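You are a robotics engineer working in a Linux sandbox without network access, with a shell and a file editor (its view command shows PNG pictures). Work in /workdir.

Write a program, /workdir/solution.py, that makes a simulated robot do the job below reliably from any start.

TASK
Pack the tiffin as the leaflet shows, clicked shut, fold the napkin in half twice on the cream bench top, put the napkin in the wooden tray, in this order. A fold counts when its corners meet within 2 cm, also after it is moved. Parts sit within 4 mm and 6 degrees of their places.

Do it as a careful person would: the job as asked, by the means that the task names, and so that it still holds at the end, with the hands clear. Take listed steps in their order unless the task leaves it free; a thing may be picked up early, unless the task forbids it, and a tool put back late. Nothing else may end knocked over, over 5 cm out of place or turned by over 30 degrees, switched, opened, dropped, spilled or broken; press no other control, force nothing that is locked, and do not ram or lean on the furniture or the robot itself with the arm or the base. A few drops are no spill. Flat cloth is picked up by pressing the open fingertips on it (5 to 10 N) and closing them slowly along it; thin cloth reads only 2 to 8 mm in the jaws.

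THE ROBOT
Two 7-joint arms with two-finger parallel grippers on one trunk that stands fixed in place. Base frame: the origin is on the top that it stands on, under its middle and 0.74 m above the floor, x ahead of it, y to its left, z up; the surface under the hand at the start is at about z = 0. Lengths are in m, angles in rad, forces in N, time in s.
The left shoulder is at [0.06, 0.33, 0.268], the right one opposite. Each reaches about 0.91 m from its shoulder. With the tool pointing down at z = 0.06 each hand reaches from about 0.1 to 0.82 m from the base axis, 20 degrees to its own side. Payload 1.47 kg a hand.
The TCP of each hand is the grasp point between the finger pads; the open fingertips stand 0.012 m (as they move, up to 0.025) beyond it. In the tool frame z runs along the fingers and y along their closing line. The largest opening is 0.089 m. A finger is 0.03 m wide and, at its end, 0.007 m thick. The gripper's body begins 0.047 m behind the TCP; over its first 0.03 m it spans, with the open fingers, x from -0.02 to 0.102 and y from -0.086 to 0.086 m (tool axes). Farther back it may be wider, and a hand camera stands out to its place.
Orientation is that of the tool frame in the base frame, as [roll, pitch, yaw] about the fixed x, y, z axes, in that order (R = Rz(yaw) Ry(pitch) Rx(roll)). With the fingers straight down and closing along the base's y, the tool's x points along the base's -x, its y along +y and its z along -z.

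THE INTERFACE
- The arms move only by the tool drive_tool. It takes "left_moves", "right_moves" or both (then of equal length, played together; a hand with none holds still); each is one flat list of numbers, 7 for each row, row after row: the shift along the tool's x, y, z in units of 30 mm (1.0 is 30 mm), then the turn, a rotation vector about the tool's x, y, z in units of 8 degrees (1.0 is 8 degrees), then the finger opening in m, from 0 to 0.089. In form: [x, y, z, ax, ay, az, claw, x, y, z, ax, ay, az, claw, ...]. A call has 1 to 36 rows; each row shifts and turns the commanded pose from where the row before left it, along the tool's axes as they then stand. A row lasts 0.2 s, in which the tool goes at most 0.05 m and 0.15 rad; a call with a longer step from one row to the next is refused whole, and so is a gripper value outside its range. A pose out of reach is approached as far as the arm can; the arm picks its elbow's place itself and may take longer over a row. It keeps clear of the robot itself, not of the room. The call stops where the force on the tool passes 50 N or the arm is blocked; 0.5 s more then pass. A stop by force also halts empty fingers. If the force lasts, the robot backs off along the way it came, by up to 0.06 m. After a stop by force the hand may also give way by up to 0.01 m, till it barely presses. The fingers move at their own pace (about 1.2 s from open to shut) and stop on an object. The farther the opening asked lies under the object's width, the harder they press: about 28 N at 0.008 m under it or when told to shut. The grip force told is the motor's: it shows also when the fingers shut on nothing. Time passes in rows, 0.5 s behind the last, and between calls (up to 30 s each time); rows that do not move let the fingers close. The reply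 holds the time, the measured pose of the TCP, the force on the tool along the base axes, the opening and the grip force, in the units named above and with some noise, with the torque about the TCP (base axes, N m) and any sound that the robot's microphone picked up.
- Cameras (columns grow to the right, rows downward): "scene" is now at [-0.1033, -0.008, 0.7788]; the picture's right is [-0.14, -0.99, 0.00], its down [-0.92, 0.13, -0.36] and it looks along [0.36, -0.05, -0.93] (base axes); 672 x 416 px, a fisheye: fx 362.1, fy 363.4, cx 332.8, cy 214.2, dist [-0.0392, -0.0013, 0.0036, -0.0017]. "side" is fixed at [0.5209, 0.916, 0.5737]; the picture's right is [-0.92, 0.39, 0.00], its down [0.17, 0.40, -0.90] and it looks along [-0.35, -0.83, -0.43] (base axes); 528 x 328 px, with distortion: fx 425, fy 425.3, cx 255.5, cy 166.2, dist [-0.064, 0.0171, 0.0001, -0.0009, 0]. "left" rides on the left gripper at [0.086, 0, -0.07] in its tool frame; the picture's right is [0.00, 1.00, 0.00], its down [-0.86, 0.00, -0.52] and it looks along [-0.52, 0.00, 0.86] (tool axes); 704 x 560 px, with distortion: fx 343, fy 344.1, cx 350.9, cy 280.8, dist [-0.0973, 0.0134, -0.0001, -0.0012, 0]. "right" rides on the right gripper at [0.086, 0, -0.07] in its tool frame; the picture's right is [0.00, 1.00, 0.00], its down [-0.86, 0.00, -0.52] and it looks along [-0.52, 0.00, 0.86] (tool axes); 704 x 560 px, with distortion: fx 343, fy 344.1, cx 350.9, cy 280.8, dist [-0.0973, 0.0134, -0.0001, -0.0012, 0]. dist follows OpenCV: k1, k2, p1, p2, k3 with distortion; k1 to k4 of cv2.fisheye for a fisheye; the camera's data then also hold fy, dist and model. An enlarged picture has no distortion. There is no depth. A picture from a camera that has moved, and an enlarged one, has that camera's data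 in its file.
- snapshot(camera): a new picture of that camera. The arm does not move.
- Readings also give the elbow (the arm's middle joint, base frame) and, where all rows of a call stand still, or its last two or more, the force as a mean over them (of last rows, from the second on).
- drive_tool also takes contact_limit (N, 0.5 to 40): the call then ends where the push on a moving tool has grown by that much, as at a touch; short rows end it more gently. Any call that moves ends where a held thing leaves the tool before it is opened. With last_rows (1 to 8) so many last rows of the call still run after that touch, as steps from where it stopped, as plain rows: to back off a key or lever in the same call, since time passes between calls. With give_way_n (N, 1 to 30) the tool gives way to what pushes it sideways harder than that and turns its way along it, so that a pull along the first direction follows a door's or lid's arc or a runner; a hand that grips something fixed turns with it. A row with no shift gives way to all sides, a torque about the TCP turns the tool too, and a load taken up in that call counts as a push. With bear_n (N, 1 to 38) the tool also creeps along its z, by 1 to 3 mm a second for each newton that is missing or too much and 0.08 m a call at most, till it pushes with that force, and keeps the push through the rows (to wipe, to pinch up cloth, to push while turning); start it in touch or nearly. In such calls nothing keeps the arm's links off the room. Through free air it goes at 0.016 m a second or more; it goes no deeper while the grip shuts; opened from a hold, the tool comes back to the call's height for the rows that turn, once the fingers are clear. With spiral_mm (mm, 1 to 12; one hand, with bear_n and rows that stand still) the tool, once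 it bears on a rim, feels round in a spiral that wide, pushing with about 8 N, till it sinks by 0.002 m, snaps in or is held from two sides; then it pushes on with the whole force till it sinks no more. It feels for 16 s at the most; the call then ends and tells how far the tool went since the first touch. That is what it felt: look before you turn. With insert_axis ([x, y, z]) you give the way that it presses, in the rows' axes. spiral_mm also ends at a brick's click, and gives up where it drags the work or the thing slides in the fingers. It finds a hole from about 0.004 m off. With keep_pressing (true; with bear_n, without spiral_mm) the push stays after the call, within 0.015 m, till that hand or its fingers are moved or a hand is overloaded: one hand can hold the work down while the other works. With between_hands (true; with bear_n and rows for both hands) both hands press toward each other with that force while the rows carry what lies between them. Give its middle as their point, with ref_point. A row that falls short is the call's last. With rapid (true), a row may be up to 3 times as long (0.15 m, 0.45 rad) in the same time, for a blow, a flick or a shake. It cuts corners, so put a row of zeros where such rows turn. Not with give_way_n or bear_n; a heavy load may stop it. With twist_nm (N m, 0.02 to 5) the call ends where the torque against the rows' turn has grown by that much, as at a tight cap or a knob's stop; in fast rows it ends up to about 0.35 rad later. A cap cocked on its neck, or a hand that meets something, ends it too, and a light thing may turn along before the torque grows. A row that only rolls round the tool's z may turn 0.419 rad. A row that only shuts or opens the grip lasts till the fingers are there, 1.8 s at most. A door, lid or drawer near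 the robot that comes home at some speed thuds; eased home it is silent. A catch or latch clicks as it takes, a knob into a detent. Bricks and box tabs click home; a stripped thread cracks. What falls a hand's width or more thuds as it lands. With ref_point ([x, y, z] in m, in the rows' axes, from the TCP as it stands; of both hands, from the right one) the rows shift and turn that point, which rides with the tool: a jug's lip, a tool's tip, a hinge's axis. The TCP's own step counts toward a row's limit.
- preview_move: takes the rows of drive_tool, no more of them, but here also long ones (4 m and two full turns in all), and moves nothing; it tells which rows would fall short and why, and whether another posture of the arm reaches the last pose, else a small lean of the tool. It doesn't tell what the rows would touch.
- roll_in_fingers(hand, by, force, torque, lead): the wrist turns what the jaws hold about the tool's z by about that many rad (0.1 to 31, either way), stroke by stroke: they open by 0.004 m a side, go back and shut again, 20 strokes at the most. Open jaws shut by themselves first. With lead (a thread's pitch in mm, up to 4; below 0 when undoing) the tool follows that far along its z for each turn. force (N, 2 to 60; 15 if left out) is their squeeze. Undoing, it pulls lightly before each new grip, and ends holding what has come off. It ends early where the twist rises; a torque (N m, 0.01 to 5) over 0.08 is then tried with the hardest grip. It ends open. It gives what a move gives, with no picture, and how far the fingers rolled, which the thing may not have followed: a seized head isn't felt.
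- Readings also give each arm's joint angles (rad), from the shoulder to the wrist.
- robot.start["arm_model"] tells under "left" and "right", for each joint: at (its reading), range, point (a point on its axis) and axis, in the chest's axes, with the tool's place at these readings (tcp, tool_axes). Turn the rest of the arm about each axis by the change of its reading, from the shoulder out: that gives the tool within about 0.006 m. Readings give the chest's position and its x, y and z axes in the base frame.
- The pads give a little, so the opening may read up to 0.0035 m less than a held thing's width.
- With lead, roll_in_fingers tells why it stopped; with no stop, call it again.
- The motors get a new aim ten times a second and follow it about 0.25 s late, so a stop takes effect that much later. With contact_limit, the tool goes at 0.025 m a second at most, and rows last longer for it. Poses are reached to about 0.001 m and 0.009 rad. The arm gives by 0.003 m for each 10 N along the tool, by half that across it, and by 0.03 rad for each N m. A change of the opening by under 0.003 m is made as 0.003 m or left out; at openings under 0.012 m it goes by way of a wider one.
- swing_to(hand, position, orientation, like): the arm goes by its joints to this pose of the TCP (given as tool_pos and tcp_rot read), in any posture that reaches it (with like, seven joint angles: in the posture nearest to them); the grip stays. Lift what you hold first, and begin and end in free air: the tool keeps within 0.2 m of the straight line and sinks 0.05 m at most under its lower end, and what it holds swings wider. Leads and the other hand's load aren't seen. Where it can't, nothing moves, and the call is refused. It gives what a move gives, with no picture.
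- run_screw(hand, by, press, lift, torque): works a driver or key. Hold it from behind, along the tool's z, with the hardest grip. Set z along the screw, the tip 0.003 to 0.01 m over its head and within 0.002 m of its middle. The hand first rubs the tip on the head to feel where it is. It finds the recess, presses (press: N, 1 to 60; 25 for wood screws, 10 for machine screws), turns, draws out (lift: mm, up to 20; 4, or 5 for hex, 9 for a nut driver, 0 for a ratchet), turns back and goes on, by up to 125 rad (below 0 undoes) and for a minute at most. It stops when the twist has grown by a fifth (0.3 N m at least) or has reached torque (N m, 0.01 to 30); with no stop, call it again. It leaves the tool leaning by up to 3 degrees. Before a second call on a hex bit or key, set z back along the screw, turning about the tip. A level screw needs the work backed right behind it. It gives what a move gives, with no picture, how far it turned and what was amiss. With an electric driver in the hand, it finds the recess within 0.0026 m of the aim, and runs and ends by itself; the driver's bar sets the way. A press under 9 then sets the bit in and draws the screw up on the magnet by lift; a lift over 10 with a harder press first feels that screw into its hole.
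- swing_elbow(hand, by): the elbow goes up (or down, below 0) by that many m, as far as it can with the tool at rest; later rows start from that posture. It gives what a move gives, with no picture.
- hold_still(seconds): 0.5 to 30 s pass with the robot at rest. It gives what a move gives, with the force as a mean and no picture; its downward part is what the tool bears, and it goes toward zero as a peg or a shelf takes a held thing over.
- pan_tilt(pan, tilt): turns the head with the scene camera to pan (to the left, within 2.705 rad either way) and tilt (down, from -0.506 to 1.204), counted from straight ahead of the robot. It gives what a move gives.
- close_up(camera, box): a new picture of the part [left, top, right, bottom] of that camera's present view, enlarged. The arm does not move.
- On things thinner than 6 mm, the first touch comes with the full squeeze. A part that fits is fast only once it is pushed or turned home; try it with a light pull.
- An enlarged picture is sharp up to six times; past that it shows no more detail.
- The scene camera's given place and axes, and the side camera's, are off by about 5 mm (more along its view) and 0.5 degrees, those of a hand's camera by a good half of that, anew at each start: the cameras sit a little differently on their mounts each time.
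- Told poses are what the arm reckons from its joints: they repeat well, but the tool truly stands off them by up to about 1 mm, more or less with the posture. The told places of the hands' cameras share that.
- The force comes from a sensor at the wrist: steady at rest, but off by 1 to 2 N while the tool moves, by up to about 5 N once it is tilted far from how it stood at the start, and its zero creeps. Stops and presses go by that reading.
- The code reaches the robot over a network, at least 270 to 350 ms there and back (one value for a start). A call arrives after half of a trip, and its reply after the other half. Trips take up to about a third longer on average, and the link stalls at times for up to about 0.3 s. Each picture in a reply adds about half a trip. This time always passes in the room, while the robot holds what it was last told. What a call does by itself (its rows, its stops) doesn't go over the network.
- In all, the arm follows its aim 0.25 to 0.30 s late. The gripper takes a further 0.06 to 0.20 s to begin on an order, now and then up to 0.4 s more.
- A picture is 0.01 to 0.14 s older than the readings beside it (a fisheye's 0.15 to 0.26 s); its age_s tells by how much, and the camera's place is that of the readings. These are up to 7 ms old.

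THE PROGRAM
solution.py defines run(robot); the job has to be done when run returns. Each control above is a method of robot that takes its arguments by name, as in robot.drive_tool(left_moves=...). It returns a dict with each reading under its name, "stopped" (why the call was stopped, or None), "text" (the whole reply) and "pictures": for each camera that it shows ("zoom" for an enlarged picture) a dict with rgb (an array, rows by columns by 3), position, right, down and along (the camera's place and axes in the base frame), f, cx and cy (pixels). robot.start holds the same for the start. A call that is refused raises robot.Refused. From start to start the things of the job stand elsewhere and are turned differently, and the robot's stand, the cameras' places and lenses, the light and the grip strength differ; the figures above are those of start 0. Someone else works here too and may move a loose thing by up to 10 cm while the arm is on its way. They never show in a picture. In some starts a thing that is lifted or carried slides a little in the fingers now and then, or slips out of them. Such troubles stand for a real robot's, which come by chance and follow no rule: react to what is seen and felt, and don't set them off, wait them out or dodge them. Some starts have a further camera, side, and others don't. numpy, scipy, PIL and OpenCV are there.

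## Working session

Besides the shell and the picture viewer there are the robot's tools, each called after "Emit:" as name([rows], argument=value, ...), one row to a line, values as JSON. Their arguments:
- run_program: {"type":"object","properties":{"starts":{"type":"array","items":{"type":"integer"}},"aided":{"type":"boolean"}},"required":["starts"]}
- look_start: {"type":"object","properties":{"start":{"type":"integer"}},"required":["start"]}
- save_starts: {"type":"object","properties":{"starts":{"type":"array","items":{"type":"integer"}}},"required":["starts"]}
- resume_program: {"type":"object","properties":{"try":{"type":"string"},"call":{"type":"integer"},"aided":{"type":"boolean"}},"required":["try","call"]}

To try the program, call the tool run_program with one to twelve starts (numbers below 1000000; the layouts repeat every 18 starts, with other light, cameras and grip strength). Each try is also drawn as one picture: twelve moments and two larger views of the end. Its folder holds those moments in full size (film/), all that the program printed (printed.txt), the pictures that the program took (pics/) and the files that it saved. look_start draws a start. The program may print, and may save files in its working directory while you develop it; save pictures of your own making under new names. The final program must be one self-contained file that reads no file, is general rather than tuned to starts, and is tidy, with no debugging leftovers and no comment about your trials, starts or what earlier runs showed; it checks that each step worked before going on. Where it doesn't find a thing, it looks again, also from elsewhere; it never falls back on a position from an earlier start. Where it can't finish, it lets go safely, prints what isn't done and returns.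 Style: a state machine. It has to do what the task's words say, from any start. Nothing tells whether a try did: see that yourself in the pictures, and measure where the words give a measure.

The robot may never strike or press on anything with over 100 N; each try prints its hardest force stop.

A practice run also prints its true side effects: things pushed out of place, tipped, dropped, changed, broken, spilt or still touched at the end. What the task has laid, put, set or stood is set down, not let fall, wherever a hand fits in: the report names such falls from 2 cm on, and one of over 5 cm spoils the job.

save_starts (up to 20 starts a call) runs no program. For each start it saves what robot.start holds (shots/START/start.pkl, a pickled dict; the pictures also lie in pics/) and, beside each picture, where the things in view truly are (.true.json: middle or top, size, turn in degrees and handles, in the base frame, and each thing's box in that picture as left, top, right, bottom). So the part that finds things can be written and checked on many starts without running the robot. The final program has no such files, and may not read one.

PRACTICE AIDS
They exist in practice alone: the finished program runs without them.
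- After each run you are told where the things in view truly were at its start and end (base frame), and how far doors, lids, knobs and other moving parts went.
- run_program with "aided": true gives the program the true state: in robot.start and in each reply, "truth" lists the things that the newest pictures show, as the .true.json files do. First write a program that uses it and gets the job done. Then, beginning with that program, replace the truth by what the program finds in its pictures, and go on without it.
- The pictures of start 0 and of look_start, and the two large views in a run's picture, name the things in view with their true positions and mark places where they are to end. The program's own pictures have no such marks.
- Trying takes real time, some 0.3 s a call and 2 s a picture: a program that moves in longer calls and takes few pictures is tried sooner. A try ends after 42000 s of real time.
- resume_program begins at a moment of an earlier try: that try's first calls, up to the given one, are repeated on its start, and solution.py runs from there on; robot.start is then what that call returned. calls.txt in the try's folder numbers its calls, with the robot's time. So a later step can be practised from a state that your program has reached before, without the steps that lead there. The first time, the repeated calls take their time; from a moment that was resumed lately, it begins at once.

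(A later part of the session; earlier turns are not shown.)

```bash
cd /workdir && ls && wc -l src/*.py && cat dev/e_u.py dev/e_n.py dev/e_away.py
```

```text
__pycache__
dev
pics
runs
shots
solution.py
src
start0
v
   139 src/10_base.py
   278 src/20_see.py
    68 src/25_shapes.py
   459 src/30_move.py
    58 src/35_eyes.py
    70 src/40_find.py
   183 src/42_things.py
   143 src/45_gingham.py
   232 src/50_scout.py
   404 src/55_pack.py
   483 src/60_napkin.py
   141 src/70_job.py
  2658 total
# resume from a strip: second fold, slide, stow; V[START] = (run, call, globals)
TRAY=True
def layer_notes(job, s):
    f = job.folder; old = f.note; st = {}
    def note(tag, *a):
        old(tag, *a)
        if tag == 'w': print('w', mm(np.array(a[0]) * 10), end=' ')
        if tag == 'strip' or tag == 'site' and f.hem is not None and 'o' not in st:
            c = apply(inverse(f.hem @ MIDLINE), s.corners()); d = np.argsort(c[:, 0]); pairs = [d[:2], d[2:]]
            top = [p[norm(s.corners()[p] - place_of(f.hem @ CORNERS[i])).argmin()] for i, p in enumerate(pairs)]
            if (top[0] - top[1]) % 2 == 0: top[1] = [q for q in pairs[1] if q != top[1]][0]
            low = [[q for q in p if q != t][0] for p, t in zip(pairs, top)]; st['o'] = [low[0], top[0], top[1], low[1]]
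            print('S', str(mm((c[low] - c[top])[:, :2])).replace(' ', ''), end=' | ')
        if tag in ('quarter',) and 'o' in st and (tag != 'stroked' or st.setdefault('n', []).append(1) or len(st['n']) % 2):
            c = apply(inverse(f.quarter), s.corners())[st['o'][::f.sense]] * [-1, -f.sense, 1]; z = c[:, 2] - c[:, 2].min(); d = c - c[2]
            print(tag[0], f'x{mm(d[[0, 1, 3], 0])}', *([f'y{mm(d[[0, 1, 3], 1])} z{mm(z[:2])} ={mm(spread(c))}'] if tag == 'quarter' else []), sep='', end=' | ')
    f.note = note
def attempt(step, *a):
    try: return step(*a)
    except Setback as e: print(f'[{step.__name__}: {str(e)[:40]}]', end=' ')
def onward(job):
    f = job.folder
    job.note('STATE', 'second_fold'); f.second_fold(); attempt(f.check_quarter, 0); job.note('STATE', 'slide')
    if not TRAY: return
    job.scout.find_tray(job.mover.right); tray = f.face_tray(); job.note('STATE', 'stow')
    for n in range(3):
        attempt(f.check_quarter, 0)
        try: f.stow(tray, TIP_DEPTH + 0.003 * n); break
        except Setback as e: print('[stow', str(e)[:40], ']', end=' '); job.recover(e)
    attempt(job.check_tray, 0); c = place_of(inverse(tray) @ f.quarter); print('at', mm(c[:2]), round(wrap(yaw_of(f.quarter) - yaw_of(tray)) / DEG), end=' '); job.note('STATE', 'centre'); f.centre(tray); attempt(job.check_tray, 0)
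def run(robot):
    try:
        r, call, values = V[START]; globals().update(values); mend_start(robot); job = Job(robot); BASE[0] = call; s = hook(job, robot)
        revive(job, f'/workdir/runs/{r:03d}_start{START}/st_{call}.pkl'); job.eyes.look('left'); job.eyes.look('right')
        layer_notes(job, s); job.folder.sense = 1; onward(job)
    except Exception: print(traceback.format_exc()[-400:].replace('^', '').replace('~', ''))
def run(robot):
    try:
        job=Job(robot); s=hook(job,robot); f=job.folder; name,values=VARIANTS.get(START,('',{})); print(name,end=': '); globals().update(values)
        for n in range(3):
            if attempt(job.survey,n): break
        attempt(job.uncover,0)
        for n in range(3):
            if attempt(job.calibrate,n): break
        away(job); layer_notes(job,s); state=job.first_fold
        while state==job.first_fold and job.spreads<6:
            job.note('STATE','first_fold')
            try: state=job.first_fold(0)
            except Setback as e: print('[',str(e)[:40],']',end=' '); job.spreads+=1; job.recover(e)
        print('spreads',job.spreads,end=' '); attempt(f.check_strip); print('sense',f.sense,end=' '); f.sense=1; onward(job)
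    except Exception: print(traceback.format_exc()[-200:].replace('^','').replace('~',''))
VARIANTS={}
# napkin-only experiment: the empty carrier is put beyond the board
def away(job):
    m,k=job.mover,job.scout; arm=m.left; start=k.carrier; b=m.room.board
    post,side=choices((0,1),np.array([90,-90])*DEG); g=by_tips(shift(POSTS[post]+0.112*Z)@pointing(side),0.0096)
    goal=upright((0.4,b[1,3]+0.26,0),yaw_of(start)); mid=upright((0.38,start[1,3],0.08),yaw_of(start))
    way=[raised(start@g,0.07),start@g,raised(start@g,0.08),mid@g,raised(goal@g,0.08),raised(goal@g,0.004)]
    gaps,post=m.plan(arm,way,0.04,['carrier'],m.right.body(m.resting[m.right],OPEN)); i=gaps.argmax(); way=[w[i] for w in way]
    m.rest(m.right); m.travel(arm,way[0],post[i]); m.grip(arm,0.04); m.go(arm,way[1]); m.grip(arm,0)
    with suppress(Setback): m.go(arm,*way[2:],step=0.025)
    m.grip(arm,0.04); m.lift(arm,0.1); k.record_carrier(goal)
    m.room.tubes['parts']=[tube(apply(b,(dx,0,0.05)),0.11) for dx in (-0.06,0.06)]+SPOON.tubes(b@shift(HOLDER))
```

```bash
cd /workdir && cat src/60_napkin.py
```

```text
# ------------------------------------------------------ folding the napkin
# Both hands lift the cloth by a line across it and trail it down onto the bench: near a hem to spread
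# it, and in the middle to fold it. A hem's frame lies in its middle, with x across the cloth. A pin is
# the place between the fingertips, with x out toward the hem. Ways are rows of (across, height, roll).

CORNERS = upright((0, -SIDE / 2), 0), upright((0, SIDE / 2), -np.pi / 2)
MIDLINE = upright((SIDE / 4, 0), np.pi / 2)    # of the napkin folded once, from its hem
SIDES = (-1, -1), (1, 1), (1, -1)    # where the hands' cameras may be
HALF, NIP, SPREAD_DEPTH, FOLD_DEPTH = 0.128, 0.032, 0.048, 0.15
STRIP_HALF, STRIP_NIP = 0.054, 0.062
SPLAYS = np.array([(0.2, 0.2), (0.1, 0.3), (0.3, 0.1), (0, 0.4), (0.4, 0), (0.3, 0.3)])
TIP_DEPTH, TIP_NIP = 0.028, 0.042
HANG = -0.06, 0.3
SPREAD = [HANG, (-0.06, 0.26), (0.215, 0.05)]
FIRST_FOLD = [(-0.02, 0.2), (0.02, 0.15), (-0.125, 0.03), (-0.148, 0.008)]
END_PINCH = -0.0815
FOLD_OVER = [(END_PINCH, 0.015), (END_PINCH + 0.014, 0.04), (-0.025, 0.057), (0.02, 0.057)]
LANDING = [(0.05, 0.04), (0.0735, 0.012)]
STROKES, STROKE_ROLL, DRAW_BACK = (0.0335, 0.072), 1 * DEG, 0.06
ALL_ROUND = np.arange(0, 360, 30) * DEG
INTO_TRAY = [((0, -0.025, 0.055), 20 * DEG), ((0.035, 0.02, 0.045), 36 * DEG), ((0.064, 0.06, 0.03), 42 * DEG)]


def pin_on(hem, across, height=0.0, roll=0.0, aside=0.0):
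    return hem @ upright(vector(across, aside, height), np.pi) @ turn(Y, roll)


def hem_at(corner, index):
    """The hem that has this as its first or second corner."""
    return raised(corner.pose, -corner.pose[2, 3]) @ inverse(CORNERS[index])


def pin_at(corner, index, depth):
    """Where to pinch the edge that runs off a hem's first or second corner."""
    return pin_on(hem_at(corner, index), depth, aside=(2 * index - 1) * HALF)


def jaws(pin, side, width=0.0, height=0.0, roll=0.0, lag=0.0):
    """The tool pose with the fingertips along the pin's x; with a lag of 1 the inner one is on the pin."""
    frame = raised(pin, height) @ turn(Y, roll) @ shift(vector(lag * width / 2, 0))
    return by_tips(frame @ pointing(side * np.pi / 2), width)


def eased(arm, pin):
    """The pin leaning toward a far shoulder and away from the other arm's column; level on the bench."""
    point = place_of(pin)
    inward, off = (arm.shoulder - point) * [1, 1, 0], (point - arm.shoulder * [1, -1, 0]) * [1, 1, 0]
    lean = (unit(inward) * np.clip(3 * (norm(inward) - 0.45), 0, 0.6)[..., None]
            + unit(off) * np.clip(3 * (0.24 - norm(off)), 0, 0.25)[..., None])
    return shift(point) @ spin(np.cross(Z, lean) * np.clip(point[..., 2:] / 0.05 - 0.3, 0, 1)) @ turn_of(pin)


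def strip_holds(line, along, splays):
    """Each hand's pin and side on the strip: close together and leaning apart, with the cameras outward."""
    return [(pin_on(line, along, aside=end * STRIP_HALF) @ turn(X, end * splay), -end) for end, splay in zip((-1, 1), splays)]


def over_strip(line, sense, points, splays, width=0.0, lag=0, roll=0.0):
    """Both arms' ways along the points, which count from the strip's middle in the sense of the fold."""
    poses = [[jaws(*hold, width, height, sense * roll, sense * lag) for hold in strip_holds(line, sense * along, splays)]
             for along, height in points]
    return [list(way) for way in zip(*poses)]


def chained(*ways):
    return [sum(some, []) for some in zip(*ways)]


def fold_over(line, sense, splays):
    """Both arms' ways through the whole second fold."""
    return chained(over_strip(line, sense, [(END_PINCH, 0.2), (END_PINCH, 0)], splays, STRIP_NIP, 1),
                   over_strip(line, sense, [LANDING[-1], (LANDING[-1][0], 0.05)], splays))


class Folder:
    """Spreads the napkin, folds it and carries it."""

    def __init__(self, mover, eyes):
        self.mover, self.eyes, self.room = mover, eyes, mover.room
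        self.middle = self.site = self.sides = self.half = None
        self.hem = self.tops = self.sense = self.splays = self.quarter = None

    # Looking

    def look_down(self, point, radius, distance, height=0.002):
        arm = self.mover.left if point[1] > 0.08 else self.mover.right
        return Gingham(self.eyes.look_at(arm, point * [1, 1, 0], radius, distance), point, radius, height)

    def inspect(self):
        """Looks for the napkin till it lies in the middle of a picture. Gives that."""
        stations = [blend(self.room.tray, self.room.board, share)[:3, 3] for share in (0.35, 0.7, 0, 1)]
        for _ in range(7):
            if self.middle is None and stations:
                self.middle = stations.pop(0)
            if self.middle is not None:
                gingham, old = self.look_down(self.middle, 0.27, 0.42), self.middle
                cloth = gingham.cloth()
                self.middle = cloth.mean(0) if len(cloth) > 3000 else None
                if self.middle is not None and norm(self.middle - old) < 0.07:
                    return gingham
        raise Setback('the napkin is not to be seen')

    def sight(self, arm, corner, origin):
        """The corner once more, by the stripes of a square that the hand's camera has below it."""
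        middle = apply(corner.pose, (*np.add(origin, 0.03), 0))
        seen = Gingham(self.eyes.close_up(arm.name, middle, 0.06), middle, 0.08).face(corner.pose, corner.hems, origin)
        self.note('sight', round(float(seen.score), 2), mm(apply(inverse(corner.pose) @ seen.pose, (*origin, 0))[:2] - origin))
        if seen.score < 0.25:
            raise Setback('the napkin no longer lies as it did')
        return seen

    def flat_pair(self, gingham):
        """The two corners of a hem, if the napkin lies flat from there to beyond its middle."""
        for pair in gingham.pairs():
            span = place_of(pair[1].pose - pair[0].pose)
            if abs(norm(span) - SIDE + 0.01) < 0.025:
                scores = [gingham.face(corner.pose, corner.hems, origin).score for corner, origin in zip(pair, MIDWAY)]
                self.note('pair', mm(norm(span)), round(heading(span) / DEG), np.round([c.score for c in pair] + scores, 2))
                if min(scores) > 0.45:
                    return pair
        return None

    def check_strip(self):
        """Sees that the halves lie on each other, and at which end the lower one stands out."""
        gingham = self.look_down(apply(self.hem, SIDE / 4 * X), 0.2, 0.41, 0.003)
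        box, size = gingham.box(self.hem)
        self.tops = [gingham.face(box @ shift(-SIDE / 4 * X) @ frame, top.hems) for frame, top in zip(CORNERS, self.tops)]
        first, second = (place_of(top.pose) * [1, 1, 0] for top in self.tops)
        self.hem = upright((first + second) / 2, heading(second - first) - np.pi / 2)
        across, along = np.array([gingham.overhang(self.tops[0]), gingham.overhang(self.tops[1])[::-1]]).T
        width = size[0] - max(across.max(), 0)
        self.note('strip', mm(size), mm(norm(second - first)), 'across', mm(across), 'along', mm(along), np.round([top.score for top in self.tops], 2))
        if (min(top.score for top in self.tops) < 0.4 or abs(norm(second - first) - SIDE) > 0.012
                or max(*across, *along) > 0.016 or abs(width - SIDE / 2) > 0.012):
            raise Setback('the corners of the first fold do not meet')
        self.sense = -1 if along[1] > along[0] + 0.004 else 1

    def check_quarter(self, height):
        """Sees that all four corners lie together. Gives the points that the napkin covers."""
        gingham = self.look_down(place_of(self.quarter), 0.15, 0.33, height + 0.004)
        box, size = gingham.box(self.quarter)
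        index = int(self.sense > 0)
        top = gingham.face(box @ inverse(self.quarter_of(MIDLINE)) @ CORNERS[index], self.tops[index].opposite().hems)
        beyond = gingham.overhang(top)[::2 * index - 1]
        x, y, _ = local(box, gingham.cloth())
        crease = np.sort(np.r_[x[abs(y) < 0.025], [0] * 8])[-8]
        self.quarter = upright(place_of(box) * [1, 1, 0], yaw_of(box)) @ shift((crease - SIDE / 4) * X)
        self.note('quarter', mm(size), 'beyond', mm(beyond), 'top', mm(size - np.maximum(beyond, 0)), round(float(top.score), 2))
        if top.score < 0.2 or beyond.max() > 0.016 or abs(size - np.maximum(beyond, 0) - SIDE / 2).max() > 0.014:
            raise Setback('the corners of the second fold do not meet')
        return gingham.cloth()

    # Planning

    def over_site(self, site, sides, points, half=HALF):
        """Both arms' ways along the points, so far to either side of the site's middle."""
        splay = np.maximum(HALF - half, 0) / 0.15
        return [[jaws(eased(arm, pin_on(site, *point, aside=end * half) @ turn(X, end * splay)), side)
                 for point in points] for arm, end, side in zip(self.mover.arms, (-1, 1), sides)]

    def over_pins(self, pins, sides, heights):
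        return [[jaws(eased(arm, raised(pin, height)), side, NIP) for height in heights]
                for arm, pin, side in zip(self.mover.arms, pins, sides)]

    def roomy_sites(self, outline, yaws, count):
        """Places on the bench at which this outline has room, and how much."""
        x, y, yaw = choices(np.arange(0.14, 0.48, 0.015), self.room.tray[1, 3] + np.arange(0.1, 0.7, 0.015), yaws)
        sites = np.random.default_rng(0).permutation(upright(vector(x, y), yaw))
        sites = sites[self.room.free_top(apply(sites, outline.mean(0))) > 0.075]
        room = np.minimum(self.room.free_top(apply(sites, outline)).min(1), 0.02)
        best = np.argsort(-room, kind='stable')[:count]
        return sites[best], room[best]

    def best_site(self, sides, points):
        """Where to lay the napkin along these points so that the next fold can follow, and the merit of that."""
        length = -SIDE / 2 if points is FIRST_FOLD else SIDE - SPREAD_DEPTH
        outline = np.vstack([rectangle(length / 2 * X, half, SIDE / 2, 12)[:, :3] for half in (abs(length) / 2 + 0.012, 0.03)])
        sites, room = self.roomy_sites(outline, np.arange(-160, -30, 10) * DEG, 700)
        after = [(-SIDE / 2, 0.1)] if points is FIRST_FOLD else [(SIDE / 2, 0.008), (SIDE / 2, 0.1)]
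        gaps = self.mover.plan_both(self.over_site(sites, sides, [HANG, *points, *after, HANG]), NIP)[0]
        if points is FIRST_FOLD:
            lines = sites @ turn(Z, np.pi) @ MIDLINE
            gaps = np.minimum(gaps, np.max([self.mover.plan_both(fold_over(lines, 1, splays), STRIP_NIP)[0] for splays in SPLAYS], axis=0))
        merits = np.where((gaps > 0) & (room > 0), np.minimum(gaps, 0.02) + room + 0.02 - 0.005 * abs(yaw_of(sites) + np.pi / 2) - 0.01 * abs(apply(sites, length / 2 * X)[:, 1]), -1)
        return sites[merits.argmax()], merits.max()

    def quarter_of(self, line):
        """The frame of the napkin folded over at this line, with x toward the thick crease."""
        return line @ upright(self.sense * SIDE / 4 * X, np.pi * (self.sense > 0))

    def reach_for(self, pins, merits, points, ignore=()):
        """Brings both hands over the best of these pairs of pins. Gives its number, or None if none will do."""
        mover, plans = self.mover, []
        for sides in SIDES:
            site, merit = self.best_site(sides, points)
            gaps = mover.plan_both(self.over_pins(pins, sides, [0]), NIP + 0.006, ignore)[0]
            some = np.argsort(np.where(gaps > 0, -merits - np.minimum(gaps, 0.02), np.inf))[:300]
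            ways = chained(self.over_site(site, sides, [HANG]), self.over_pins(pins[:, some], sides, (0.2, 0, 0.2)),
                           self.over_site(site, sides, points[:1], np.minimum(apart(*pins[:, some]) / 2, HALF)),
                           self.over_site(site, sides, points))
            gaps, postures = mover.plan_both(ways, NIP, ignore)
            plans += [(merit + merits[i] + 3 * min(gap, 0.012), i, site, sides, posture)
                      for i, gap, posture in zip(some, gaps, postures) if gap > 0.002 and merit > 0]
        if not plans:
            return None
        _, best, self.site, self.sides, postures = max(plans, key=lambda plan: plan[0])
        self.note('site', mm(self.site[:2, 3]), round(yaw_of(self.site) / DEG), self.sides)
        self.take_up(self.over_site(self.site, self.sides, [HANG]), postures, NIP)
        self.both(self.over_pins(pins[:, best], self.sides, [0.2, 0.12]))
        return best

    # Moving

    def take_up(self, ways, postures, width):
        """Brings both arms to where their ways begin."""
        mover = self.mover
        mover.rest(mover.left)
        mover.rows({arm: [(arm.aim, width)] * 2 for arm in mover.arms})
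        for i in (1, 0):
            mover.travel(mover.arms[i], ways[i][0], postures[i])

    def follow(self, ways, **options):
        """Goes along the ways, also after cloth has slid out of the fingers: the rest of it is still laid down."""
        for _ in range(4):
            with suppress(Slipped):
                return self.mover.drive(ways, **options)
            self.note('slid', [arm.width for arm in ways])
            arm, way = next(iter(ways.items()))
            nearest = min(apart(np.array(way), arm.pose).argmin() + 1, len(way) - 1)
            ways = {arm: way[nearest:] for arm, way in ways.items()}
        raise Setback('the napkin keeps slipping')

    def both(self, ways, **options):
        return self.follow(dict(zip(self.mover.arms, ways)), **options)

    def pinch(self, holds, width, roll=0.0, lag=0.0):
        """Bears on the cloth at each hand's pin and side, and closes the fingers along it."""
        def closing(arm):
            start = min(arm.width, width)
            widths = [start, start, *np.linspace(start, min(start, 0.012), int(width / 0.004)), 0, 0, 0]
            return [(shift(lag * (some - start) / 2 * holds[arm][0][:3, 0]) @ arm.aim, some) for some in widths]

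        mover = self.mover
        mover.drive({arm: [jaws(*hold, width, height, roll, lag) for height in (0.03, 0.007)]
                     for arm, hold in holds.items()}, step=0.018)
        mover.rows({arm: [(arm.aim, width)] * 8 for arm in holds}, bear_n=8, keep_pressing=True)
        for _ in range(3):
            with suppress(Slipped):
                mover.rows({arm: closing(arm) for arm in holds}, bear_n=8)
                break
            self.note('left', [arm.width for arm in holds])
        self.follow({arm: [jaws(*hold, 0, 0.008)] * 3 for arm, hold in holds.items()})
        self.note('w', [arm.width for arm in holds])
        if min(arm.width for arm in holds) < 0.001:
            raise Setback('the fingers closed on no cloth')

    def release(self, arms):
        """Lets the crease drop out of the fingers."""
        self.mover.rows({arm: [(arm.aim, width) for width in (0.012, 0.016, 0.016, 0.016)] for arm in arms})
        self.follow({arm: [backed(arm.aim, 0.035)] for arm in arms}, step=0.008)
        with suppress(FellShort):
            self.follow({arm: [raised(arm.aim, 0.08)] for arm in arms})

    def move_along(self, points, **options):
        return self.both(self.over_site(self.site, self.sides, points, self.half), **options)

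    def trail(self, pins, points):
        """Pinches the napkin, draws it taut at the first point and lays it down along the others."""
        arms = self.mover.arms
        self.pinch(dict(zip(arms, zip(pins, self.sides))), NIP)
        self.both(self.over_pins(pins, self.sides, [0.2]), step=0.03)
        self.half = min(apart(*pins) / 2, HALF - 0.005)
        self.move_along(points[:1], step=0.03)
        self.half = HALF + 0.015
        taut = self.move_along(points[:1], step=0.001, contact_limit=2.5)
        span = norm(np.subtract(*(apply(arm.pose, finger_length(0) * Z) for arm in arms)))
        self.half = min(span / 2 - 0.002, HALF + 0.003)
        self.note('hang', taut, round(span / 2, 4))
        self.move_along(points, step=0.015)
        across, *manner = points[-1]
        across += 0.012 * np.sign(across)
        ways = self.over_site(self.site, self.sides, [(across, *manner)], self.half)
        self.mover.rows({arm: [(arm.aim, 0.012), *[(way[0], NIP)] * 4] for arm, way in zip(arms, ways)})
        self.move_along([(across, 0.1, *manner[1:]), HANG])
        self.middle = apply(self.site, across / 2 * X)

    def let_down(self):
        """Lowers the hands that still hold cloth, and opens them."""
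        holding = [arm for arm in self.mover.arms if arm.opening == 0 and not len(arm.load)]
        for height in (0.03, 0.06, 0.12, 0.2):
            ways = {arm: [raised(arm.aim, min(height - arm.aim[2, 3] + finger_length(0), 0))] for arm in holding}
            if ways and all(self.mover.plan(arm, [arm.aim, *way], 0, posture=arm.joints)[0][0] > 0 for arm, way in ways.items()):
                self.follow(ways, step=0.02)
                break
        for arm in holding:
            self.mover.grip(arm, NIP)

    # The steps

    def draw_clear(self, gingham):
        """Slides the crumpled napkin off whatever it touches. Tells whether there was need to."""
        rim, corners, middle = gingham.rim(0.002), gingham.corners, gingham.cloth().mean(0) * [1, 1, 0]
        yaws, distances = choices(np.arange(0, 360, 20) * DEG, (0, 0.025, 0.04, 0.055))
        steps = shift(towards(yaws) * distances[:, None])
        room = self.room.free_top(apply(steps, rim)).min(1)
        self.note('room', mm(room[0]), mm(room.max()), len(gingham.pairs()))
        if room[0] > 0.012 or gingham.pairs():
            return False
        start = upright(middle, heading(place_of(corners[0].pose) - middle) if corners else 0) @ shift(0.022 * X)
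        self.slide(start, steps @ start, np.minimum(room, 0.035) - 0.1 * distances, 0.085, np.array([90, -90, 70, -70, 110, -110]) * DEG)
        return True

    def by_edges(self, pair, depth, points, origins):
        """Lifts the napkin so far behind two corners and lays it down. Tells whether the hands had room for it."""
        span = place_of(pair[1].pose - pair[0].pose)
        order = 1 if abs(wrap(heading(span) + 0.3)) < np.pi / 2 else -1
        *leans, inset = choices((0, 0.2, 0.4), (0, 0.2, 0.4), (0, 0.012))
        manners = [shift(vector(0, end * inset)) @ turn(X, end * lean) @ turn(Z, np.pi * (order < 0)) for end, lean in zip((-1, 1), leans)]
        pins = np.array([pin_at(corner, i, depth) @ manners[i] for i, corner in enumerate(pair)])[::order]
        best = self.reach_for(pins, -0.03 * sum(leans) - 0.5 * inset, points)
        if best is None:
            return False
        self.note('lean', leans[0][best], leans[1][best], inset[best])
        self.tops = [self.sight(*some) for some in zip(self.mover.arms[::order], pair, origins)]
        self.trail([pin_at(corner, i, depth) @ manners[i][best] for i, corner in enumerate(self.tops)][::order], points)
        self.tops = [top.opposite() if order > 0 else top for top in self.tops]
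        return True

    def spread(self, gingham):
        """Hangs the napkin from two points at its edge, a little below two corners if it can, and lays it out."""
        for pair in gingham.pairs():
            if self.by_edges(pair, SPREAD_DEPTH, SPREAD, [(0.016, 0.016)] * 2):
                return
        self.note('rough')
        dice, points, corners = np.random.default_rng(len(gingham.cloth())), gingham.rim(0.02), gingham.corners
        points = points[self.room.free_top(points, ['tray']) > 0.02]
        if not len(points):
            raise Setback('no edge of the napkin lies free')
        ends = dice.choice(points, (2, 150000))
        across = ends[1] - ends[0]
        keep = (norm(across) > 0.11) & (norm(across) < 0.32) & (abs(wrap(heading(across) + 0.5)) < 2)
        ends, across = ends[:, keep], across[keep]
        twists, leans = dice.uniform([[[-0.7]], [[-0.15]]], [[[0.7]], [[0.45]]], (2, 2, len(across)))
        pins = upright(ends, heading(across) + np.pi / 2 + twists) @ turn(X, leans * [[-1], [1]])
        deep = gingham.at(apply(pins, (SPREAD_DEPTH - 0.012) * X), gingham.mask().astype(np.float32))
        merits = np.minimum(norm(across), 0.25) + (0.02 * deep - 0.01 * twists ** 2 - 0.06 * leans ** 2).sum(0)
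        for i, some in enumerate(pins):
            ideals = [pin_at(corner, i, SPREAD_DEPTH) for corner in corners]
            misses = [np.hypot(2 * apart(some, ideal), 0.1 * wrap(yaw_of(some) - yaw_of(ideal))) for ideal in ideals]
            merits -= np.min([np.full_like(merits, 0.2), *misses], axis=0)
        keep = np.argsort(-merits)[:2500]
        best = self.reach_for(pins[:, keep], merits[keep], SPREAD) if len(keep) else None
        if best is None:
            raise Setback('the hands find no room to take the napkin')
        self.trail(pins[:, keep[best]], SPREAD)

    def first_fold(self, pair):
        """Lifts the napkin by the middles of two edges and lays it down. Tells whether the hands had room for it."""
        if not self.by_edges(pair, FOLD_DEPTH, FIRST_FOLD, MIDWAY):
            return False
        self.hem = self.site @ turn(Z, np.pi)
        return True

    def line_by(self, arm, index):
        """The strip's middle line, by the stripes at one of its ends as this hand sees them."""
        corner = Corner(self.hem @ CORNERS[index], self.tops[index].hems, 1)
        origin = (0.088 if arm is self.mover.left else 0.001), 0.001
        return hem_at(self.sight(arm, corner, origin[::1 - 2 * index]), index) @ MIDLINE

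    def second_fold(self):
        """Pinches both layers at the end where the lower one stands out, and lays that end on the other."""
        mover, line, sense = self.mover, self.hem @ MIDLINE, self.sense
        gaps, postures = mover.plan_both(fold_over(line, sense, SPLAYS.T), STRIP_NIP)
        best = best_of(gaps, np.minimum(gaps, 0.008) - 0.02 * SPLAYS.max(1), 'there is no room for the second fold')
        splays = self.splays = SPLAYS[best]
        self.note('site', sense, splays, mm(gaps))
        self.take_up(fold_over(line, sense, splays), postures[best], STRIP_NIP)
        self.both(over_strip(line, sense, [(END_PINCH, 0.08)], splays, STRIP_NIP, 1))
        holds = {arm: strip_holds(self.line_by(arm, int(sense < 0)), sense * END_PINCH, splays)[i] for i, arm in enumerate(mover.arms)}
        self.pinch(holds, STRIP_NIP, lag=sense)
        self.both(over_strip(line, sense, FOLD_OVER, splays), step=0.01)
        line = self.line_by(mover.right, int(sense > 0))
        self.both(over_strip(line, sense, LANDING, splays), step=0.01)
        mover.rows({arm: [(arm.aim, width) for width in (0.012, 0.02, 0.03, 0.04, 0.04)] for arm in mover.arms})
        self.both([[raised(arm.aim, 0.03)] for arm in mover.arms], step=0.01)
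        self.quarter = self.quarter_of(line @ shift(-sense * DRAW_BACK * X))
        self.middle = place_of(self.quarter)
        self.note('laid')
        self.stroke(line, STROKES[0], DRAW_BACK)
        self.stroke(line, STROKES[1] - DRAW_BACK, 0)
        self.both([[raised(arm.aim, 0.07)] for arm in mover.arms])

    def stroke(self, line, along, back):
        """Draws the napkin back and holds it with one finger of each hand, while the other smooths out the hem."""
        mover, over = self.mover, partial(over_strip, line, self.sense, splays=self.splays, lag=-1, roll=STROKE_ROLL)
        stages = [(along - some, 0) for some in np.arange(0, back + 0.001, 0.006)]
        stages += [(along - back, width) for width in (0, 0.012, *np.linspace(0.012, OPEN, 20), OPEN)]
        ways = chained(*[over([(at, 0)], width=width) for at, width in stages])
        mover.rows({arm: [(arm.aim, 0)] * 2 for arm in mover.arms})
        self.both(over([(along, 0.035), (along, 0.009)]), step=0.015)
        mover.rows({arm: [(arm.aim, 0)] * 8 for arm in mover.arms}, bear_n=4, keep_pressing=True)
        mover.rows({arm: [(shift(place_of(goal - way[0])) @ arm.aim, width) for goal, (_, width) in zip(way, stages)]
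                    for arm, way in zip(mover.arms, ways)}, bear_n=4, keep_pressing=True)
        self.both([[raised(arm.aim, 0.03)] for arm in mover.arms], step=0.015)
        self.note('stroked')

    def slide(self, start, goals, merits, width, yaws):
        """Presses on the napkin and slides it to the best of these places, turning it where there is most room."""
        mover, stops = self.mover, np.linspace(place_of(start), place_of(goals), 6)
        pivots = stops[self.room.free_top(stops).argmax(0), range(len(goals))]
        which, yaws = choices(range(len(goals)), yaws)
        swing = wrap(yaw_of(goals[which]) - yaw_of(start))
        frames = [raised(start, 0.1), start, *(upright(pivots[which], yaw_of(start) + share * swing) for share in (0, 0.5, 1)), goals[which]]
        way = [by_tips(raised(frame, 0.003) @ pointing(yaws), width) for frame in (*frames, raised(frames[-1], 0.1))]
        choice = mover.choose([way], width, merits[which], favour=0)
        if not choice:
            raise Setback('there is no way to slide the napkin')
        arm, best, posture = choice
        above, down, *onward, _ = (frames[best] for frames in way)
        self.note('slide', arm.name, mm(place_of(goals[which[best]] - start)), round(wrap(yaw_of(goals[which[best]]) - yaw_of(start)) / DEG))
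        mover.rest(mover.other(arm))
        mover.grip(arm, width)
        mover.travel(arm, above, posture)
        mover.go(arm, raised(down, 0.03), raised(down, 0.008), step=0.018)
        mover.rows({arm: [(arm.aim, width)] * 10}, bear_n=4, keep_pressing=True)
        self.middle = place_of(goals[which[best]])
        mover.go(arm, *(raised(goal, arm.aim[2, 3] - goal[2, 3]) for goal in onward), step=0.012, bear_n=4, keep_pressing=True)
        mover.lift(arm, 0.1)
        return which[best]

    def tip_of(self, quarter):
        """The frame of the folded napkin's closed corner, with x pointing out of it."""
        return quarter @ upright((SIDE / 4, self.sense * SIDE / 4), self.sense * np.pi / 4)

    def to_tray(self, quarter, tray, depth, side, lean, splay):
        """The pin at the closed corner, and the hand's way from there over the rim to the tray's far corner."""
        pin = self.tip_of(quarter) @ shift(-depth * X) @ turn(X, splay)
        way = [jaws(pin, side, TIP_NIP, height, lag=1) for height in (0.1, 0)]
        way += [jaws(shift(out * pin[..., :3, 0]) @ pin, side, 0, height, lean * out / 0.1)
                for out, height in ((0, 0.008), (0.04, 0.045), (0.1, 0.055))]
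        way += [jaws(tray @ upright(np.multiply(point, (1, self.sense, 1)), self.sense * yaw) @ turn(X, splay), side, roll=lean)
                for point, yaw in INTO_TRAY]
        return pin, way + [backed(way[-1], 0.035)]

    def face_tray(self):
        """Slides the folded napkin beside the tray, with its closed corner toward it. Gives the tray, as seen from there."""
        sides, distances, asides, yaws = choices(np.arange(4) * np.pi / 2, (0.148, 0.165), (-0.045, -0.02, 0.005, 0.03), (10, -5))
        trays = self.room.tray @ turn(Z, sides)
        goals = trays @ upright(vector(-distances, self.sense * asides), self.sense * yaws * DEG) @ inverse(self.tip_of(np.eye(4)))
        outline = rectangle(0 * Z, SIDE / 4, SIDE / 4, 12)[:, :3]
        room = np.minimum(self.room.free_top(apply(goals, outline)).min(1), 0.015)
        start = raised(self.quarter, -self.quarter[2, 3])
        merits = 3 * room - 0.1 * distances - 0.1 * asides + 0.0002 * yaws - 0.05 * apart(goals, start)
        best = self.slide(start, goals, merits, 0.05, ALL_ROUND)
        self.quarter = goals[best]
        return trays[best]

    def stow(self, tray, depth):
        """Sweeps the closed corner, where all layers meet, into the fingers and trails the napkin into the tray."""
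        mover = self.mover
        sides, leans, splays = choices((1, -1), (0.3, 0.15, 0, -0.2), (0, 0.1, -0.1, 0.2, -0.2, 0.3, -0.3))
        pins, way = self.to_tray(self.quarter, tray, depth, sides, leans, splays)
        choice = mover.choose([way], TIP_NIP, 0.05 * leans - 0.4 * abs(splays), favour=0)
        if not choice:
            raise Setback('there is no way to the tray')
        arm, best, posture = choice
        self.note('stow', arm.name, sides[best], leans[best], splays[best])
        mover.rest(mover.other(arm))
        mover.grip(arm, TIP_NIP)
        mover.travel(arm, way[0][best], posture)
        self.pinch({arm: (pins[best], sides[best])}, TIP_NIP, 2 * DEG, 1)
        self.note('mid')
        self.middle, self.quarter = place_of(tray), tray
        self.follow({arm: [some[best] for some in way[3:-1]]}, step=0.012)
        self.note('end')
        self.release([arm])

    def centre(self, tray):
        """Slides the napkin to the middle of the tray that it lies in."""
        self.slide(raised(self.quarter, TRAY_FLOOR - self.quarter[2, 3]), tray[None] @ shift(TRAY_FLOOR * Z), 0 * X[:1], 0.05, ALL_ROUND)
        self.quarter = tray
```

```bash
cd /workdir && cat src/70_job.py
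```

```text
# ------------------------------------------------------- the state machine

class Job:
    """Each state is a method that is told how often it has failed, checks its work and gives the next state."""

    def __init__(self, robot):
        self.mover = Mover(robot)
        self.eyes = Eyes(self.mover)
        self.scout = Scout(self.mover, self.eyes)
        self.packer = Packer(self.mover, self.eyes, self.scout)
        self.folder = Folder(self.mover, self.eyes)
        self.waiting, self.spreads = list(PARTS), 0
        self.to_do = ['packing the tiffin', 'folding the napkin', 'putting the napkin in the tray']
        self.after_setback = {self.check_first_fold: self.first_fold, self.check_second_fold: self.first_fold,
                              self.second_fold: self.check_first_fold, self.stow: self.check_second_fold,
                              self.check_tray: self.first_fold}

    def survey(self, failures):
        self.scout.survey(failures)
        self.scout.find_carrier_again(self.mover.left)
        return self.uncover

    def uncover(self, failures):
        """Frees the carrier if the napkin lies on it."""
        for _ in range(3):
            cloth = KDTree(self.folder.inspect().cloth()[:, :2])
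            if len(self.scout.covered(cloth)) < 3:
                return self.calibrate
            self.packer.draw_out(cloth)
            self.scout.find_carrier_again(self.mover.left)
        raise Setback('the napkin stays on the carrier')

    def calibrate(self, failures):
        if failures:
            self.scout.find_carrier_again(self.mover.left)
        for arm, first in zip(self.mover.arms, (-120, -150)):
            self.scout.calibrate(arm, first + 35 * failures + np.array([0, 120, 240]))
        return self.find_parts

    def find_parts(self, failures):
        if SPOON.name not in self.scout.places:
            self.scout.find_spoon()
        self.scout.search(PARTS[-2::-1], turned=0.6 * failures)
        return self.pack

    def pack(self, failures):
        self.packer.pack(self.waiting[0])
        self.note('PACKED', self.waiting[0].name)
        self.waiting.pop(0)
        if self.waiting:
            return self.park if self.waiting == [SPOON] else self.pack
        self.to_do.pop(0)
        return self.first_fold

    def park(self, failures):
        """Moves the tiffin to the emptied board, which frees the bench top for the napkin."""
        if failures:
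            self.scout.find_carrier_again(self.mover.left)
        self.packer.park()
        return self.pack

    def first_fold(self, failures):
        gingham = self.folder.inspect()
        pair = self.folder.flat_pair(gingham)
        if pair and failures < 2 and self.folder.first_fold(pair):
            return self.check_first_fold
        self.spreads += 1
        if self.spreads > 14:
            raise Setback('the napkin does not come to lie flat')
        if self.spreads % 3 != 1 or not self.folder.draw_clear(gingham):
            self.folder.spread(gingham)
        return self.first_fold

    def check_first_fold(self, failures):
        self.folder.check_strip()
        return self.second_fold

    def second_fold(self, failures):
        if failures > 1:
            return self.first_fold
        self.folder.second_fold()
        return self.check_second_fold

    def check_second_fold(self, failures):
        self.folder.check_quarter(0)
        return self.stow

    def stow(self, failures):
        self.scout.find_tray(self.mover.right)
        tray = self.folder.face_tray()
        self.folder.check_quarter(0)
        self.folder.stow(tray, TIP_DEPTH + 0.003 * failures)
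        return self.check_tray

    def check_tray(self, failures):
        x, y, _ = local(self.mover.room.tray, self.folder.check_quarter(TRAY_FLOOR))
        self.note('in tray', mm(np.quantile(np.maximum(abs(x), abs(y)), 0.995)))
        if np.quantile(np.maximum(abs(x), abs(y)), 0.995) > TRAY_HALF - TRAY_WALL:
            raise Setback('the napkin does not lie inside the tray')
        self.to_do.clear()
        return None

    def recover(self, setback):
        """Sets down what the hands hold, opens them and draws them back."""
        with suppress(Setback):
            self.folder.let_down()
        for arm in self.mover.arms:
            with suppress(Setback):
                if len(arm.load) and not isinstance(setback, Slipped):
                    self.packer.put_back(arm)
            with suppress(Setback):
                if len(arm.load) or arm.pose[2, 3] < 0.2:
                    self.packer.let_go(arm)
                    self.packer.clear_off(arm)

    def run(self, state):
        failures, setbacks = {}, 0
        while state:
            self.note('STATE', state.__name__)
            try:
                following = state(failures.get(state, 0))
                state, failures = following, {**failures, state: 0}
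            except Setback as setback:
                print(f'{state.__name__}: {setback}')
                self.note('SETBACK', state.__name__, setback)
                self.recover(setback)
                failures[state], setbacks = failures.get(state, 0) + 1, setbacks + 1
                if failures[state] > 6 or setbacks > 40:
                    break
                state = self.after_setback.get(state, state)
        for arm in self.mover.arms:
            with suppress(Setback):
                self.mover.rest(arm)
        print('Not done: ' + ', '.join(self.to_do) if self.to_do else 'Done.')


def run(robot):
    job = Job(robot)
    job.run(job.survey)
```

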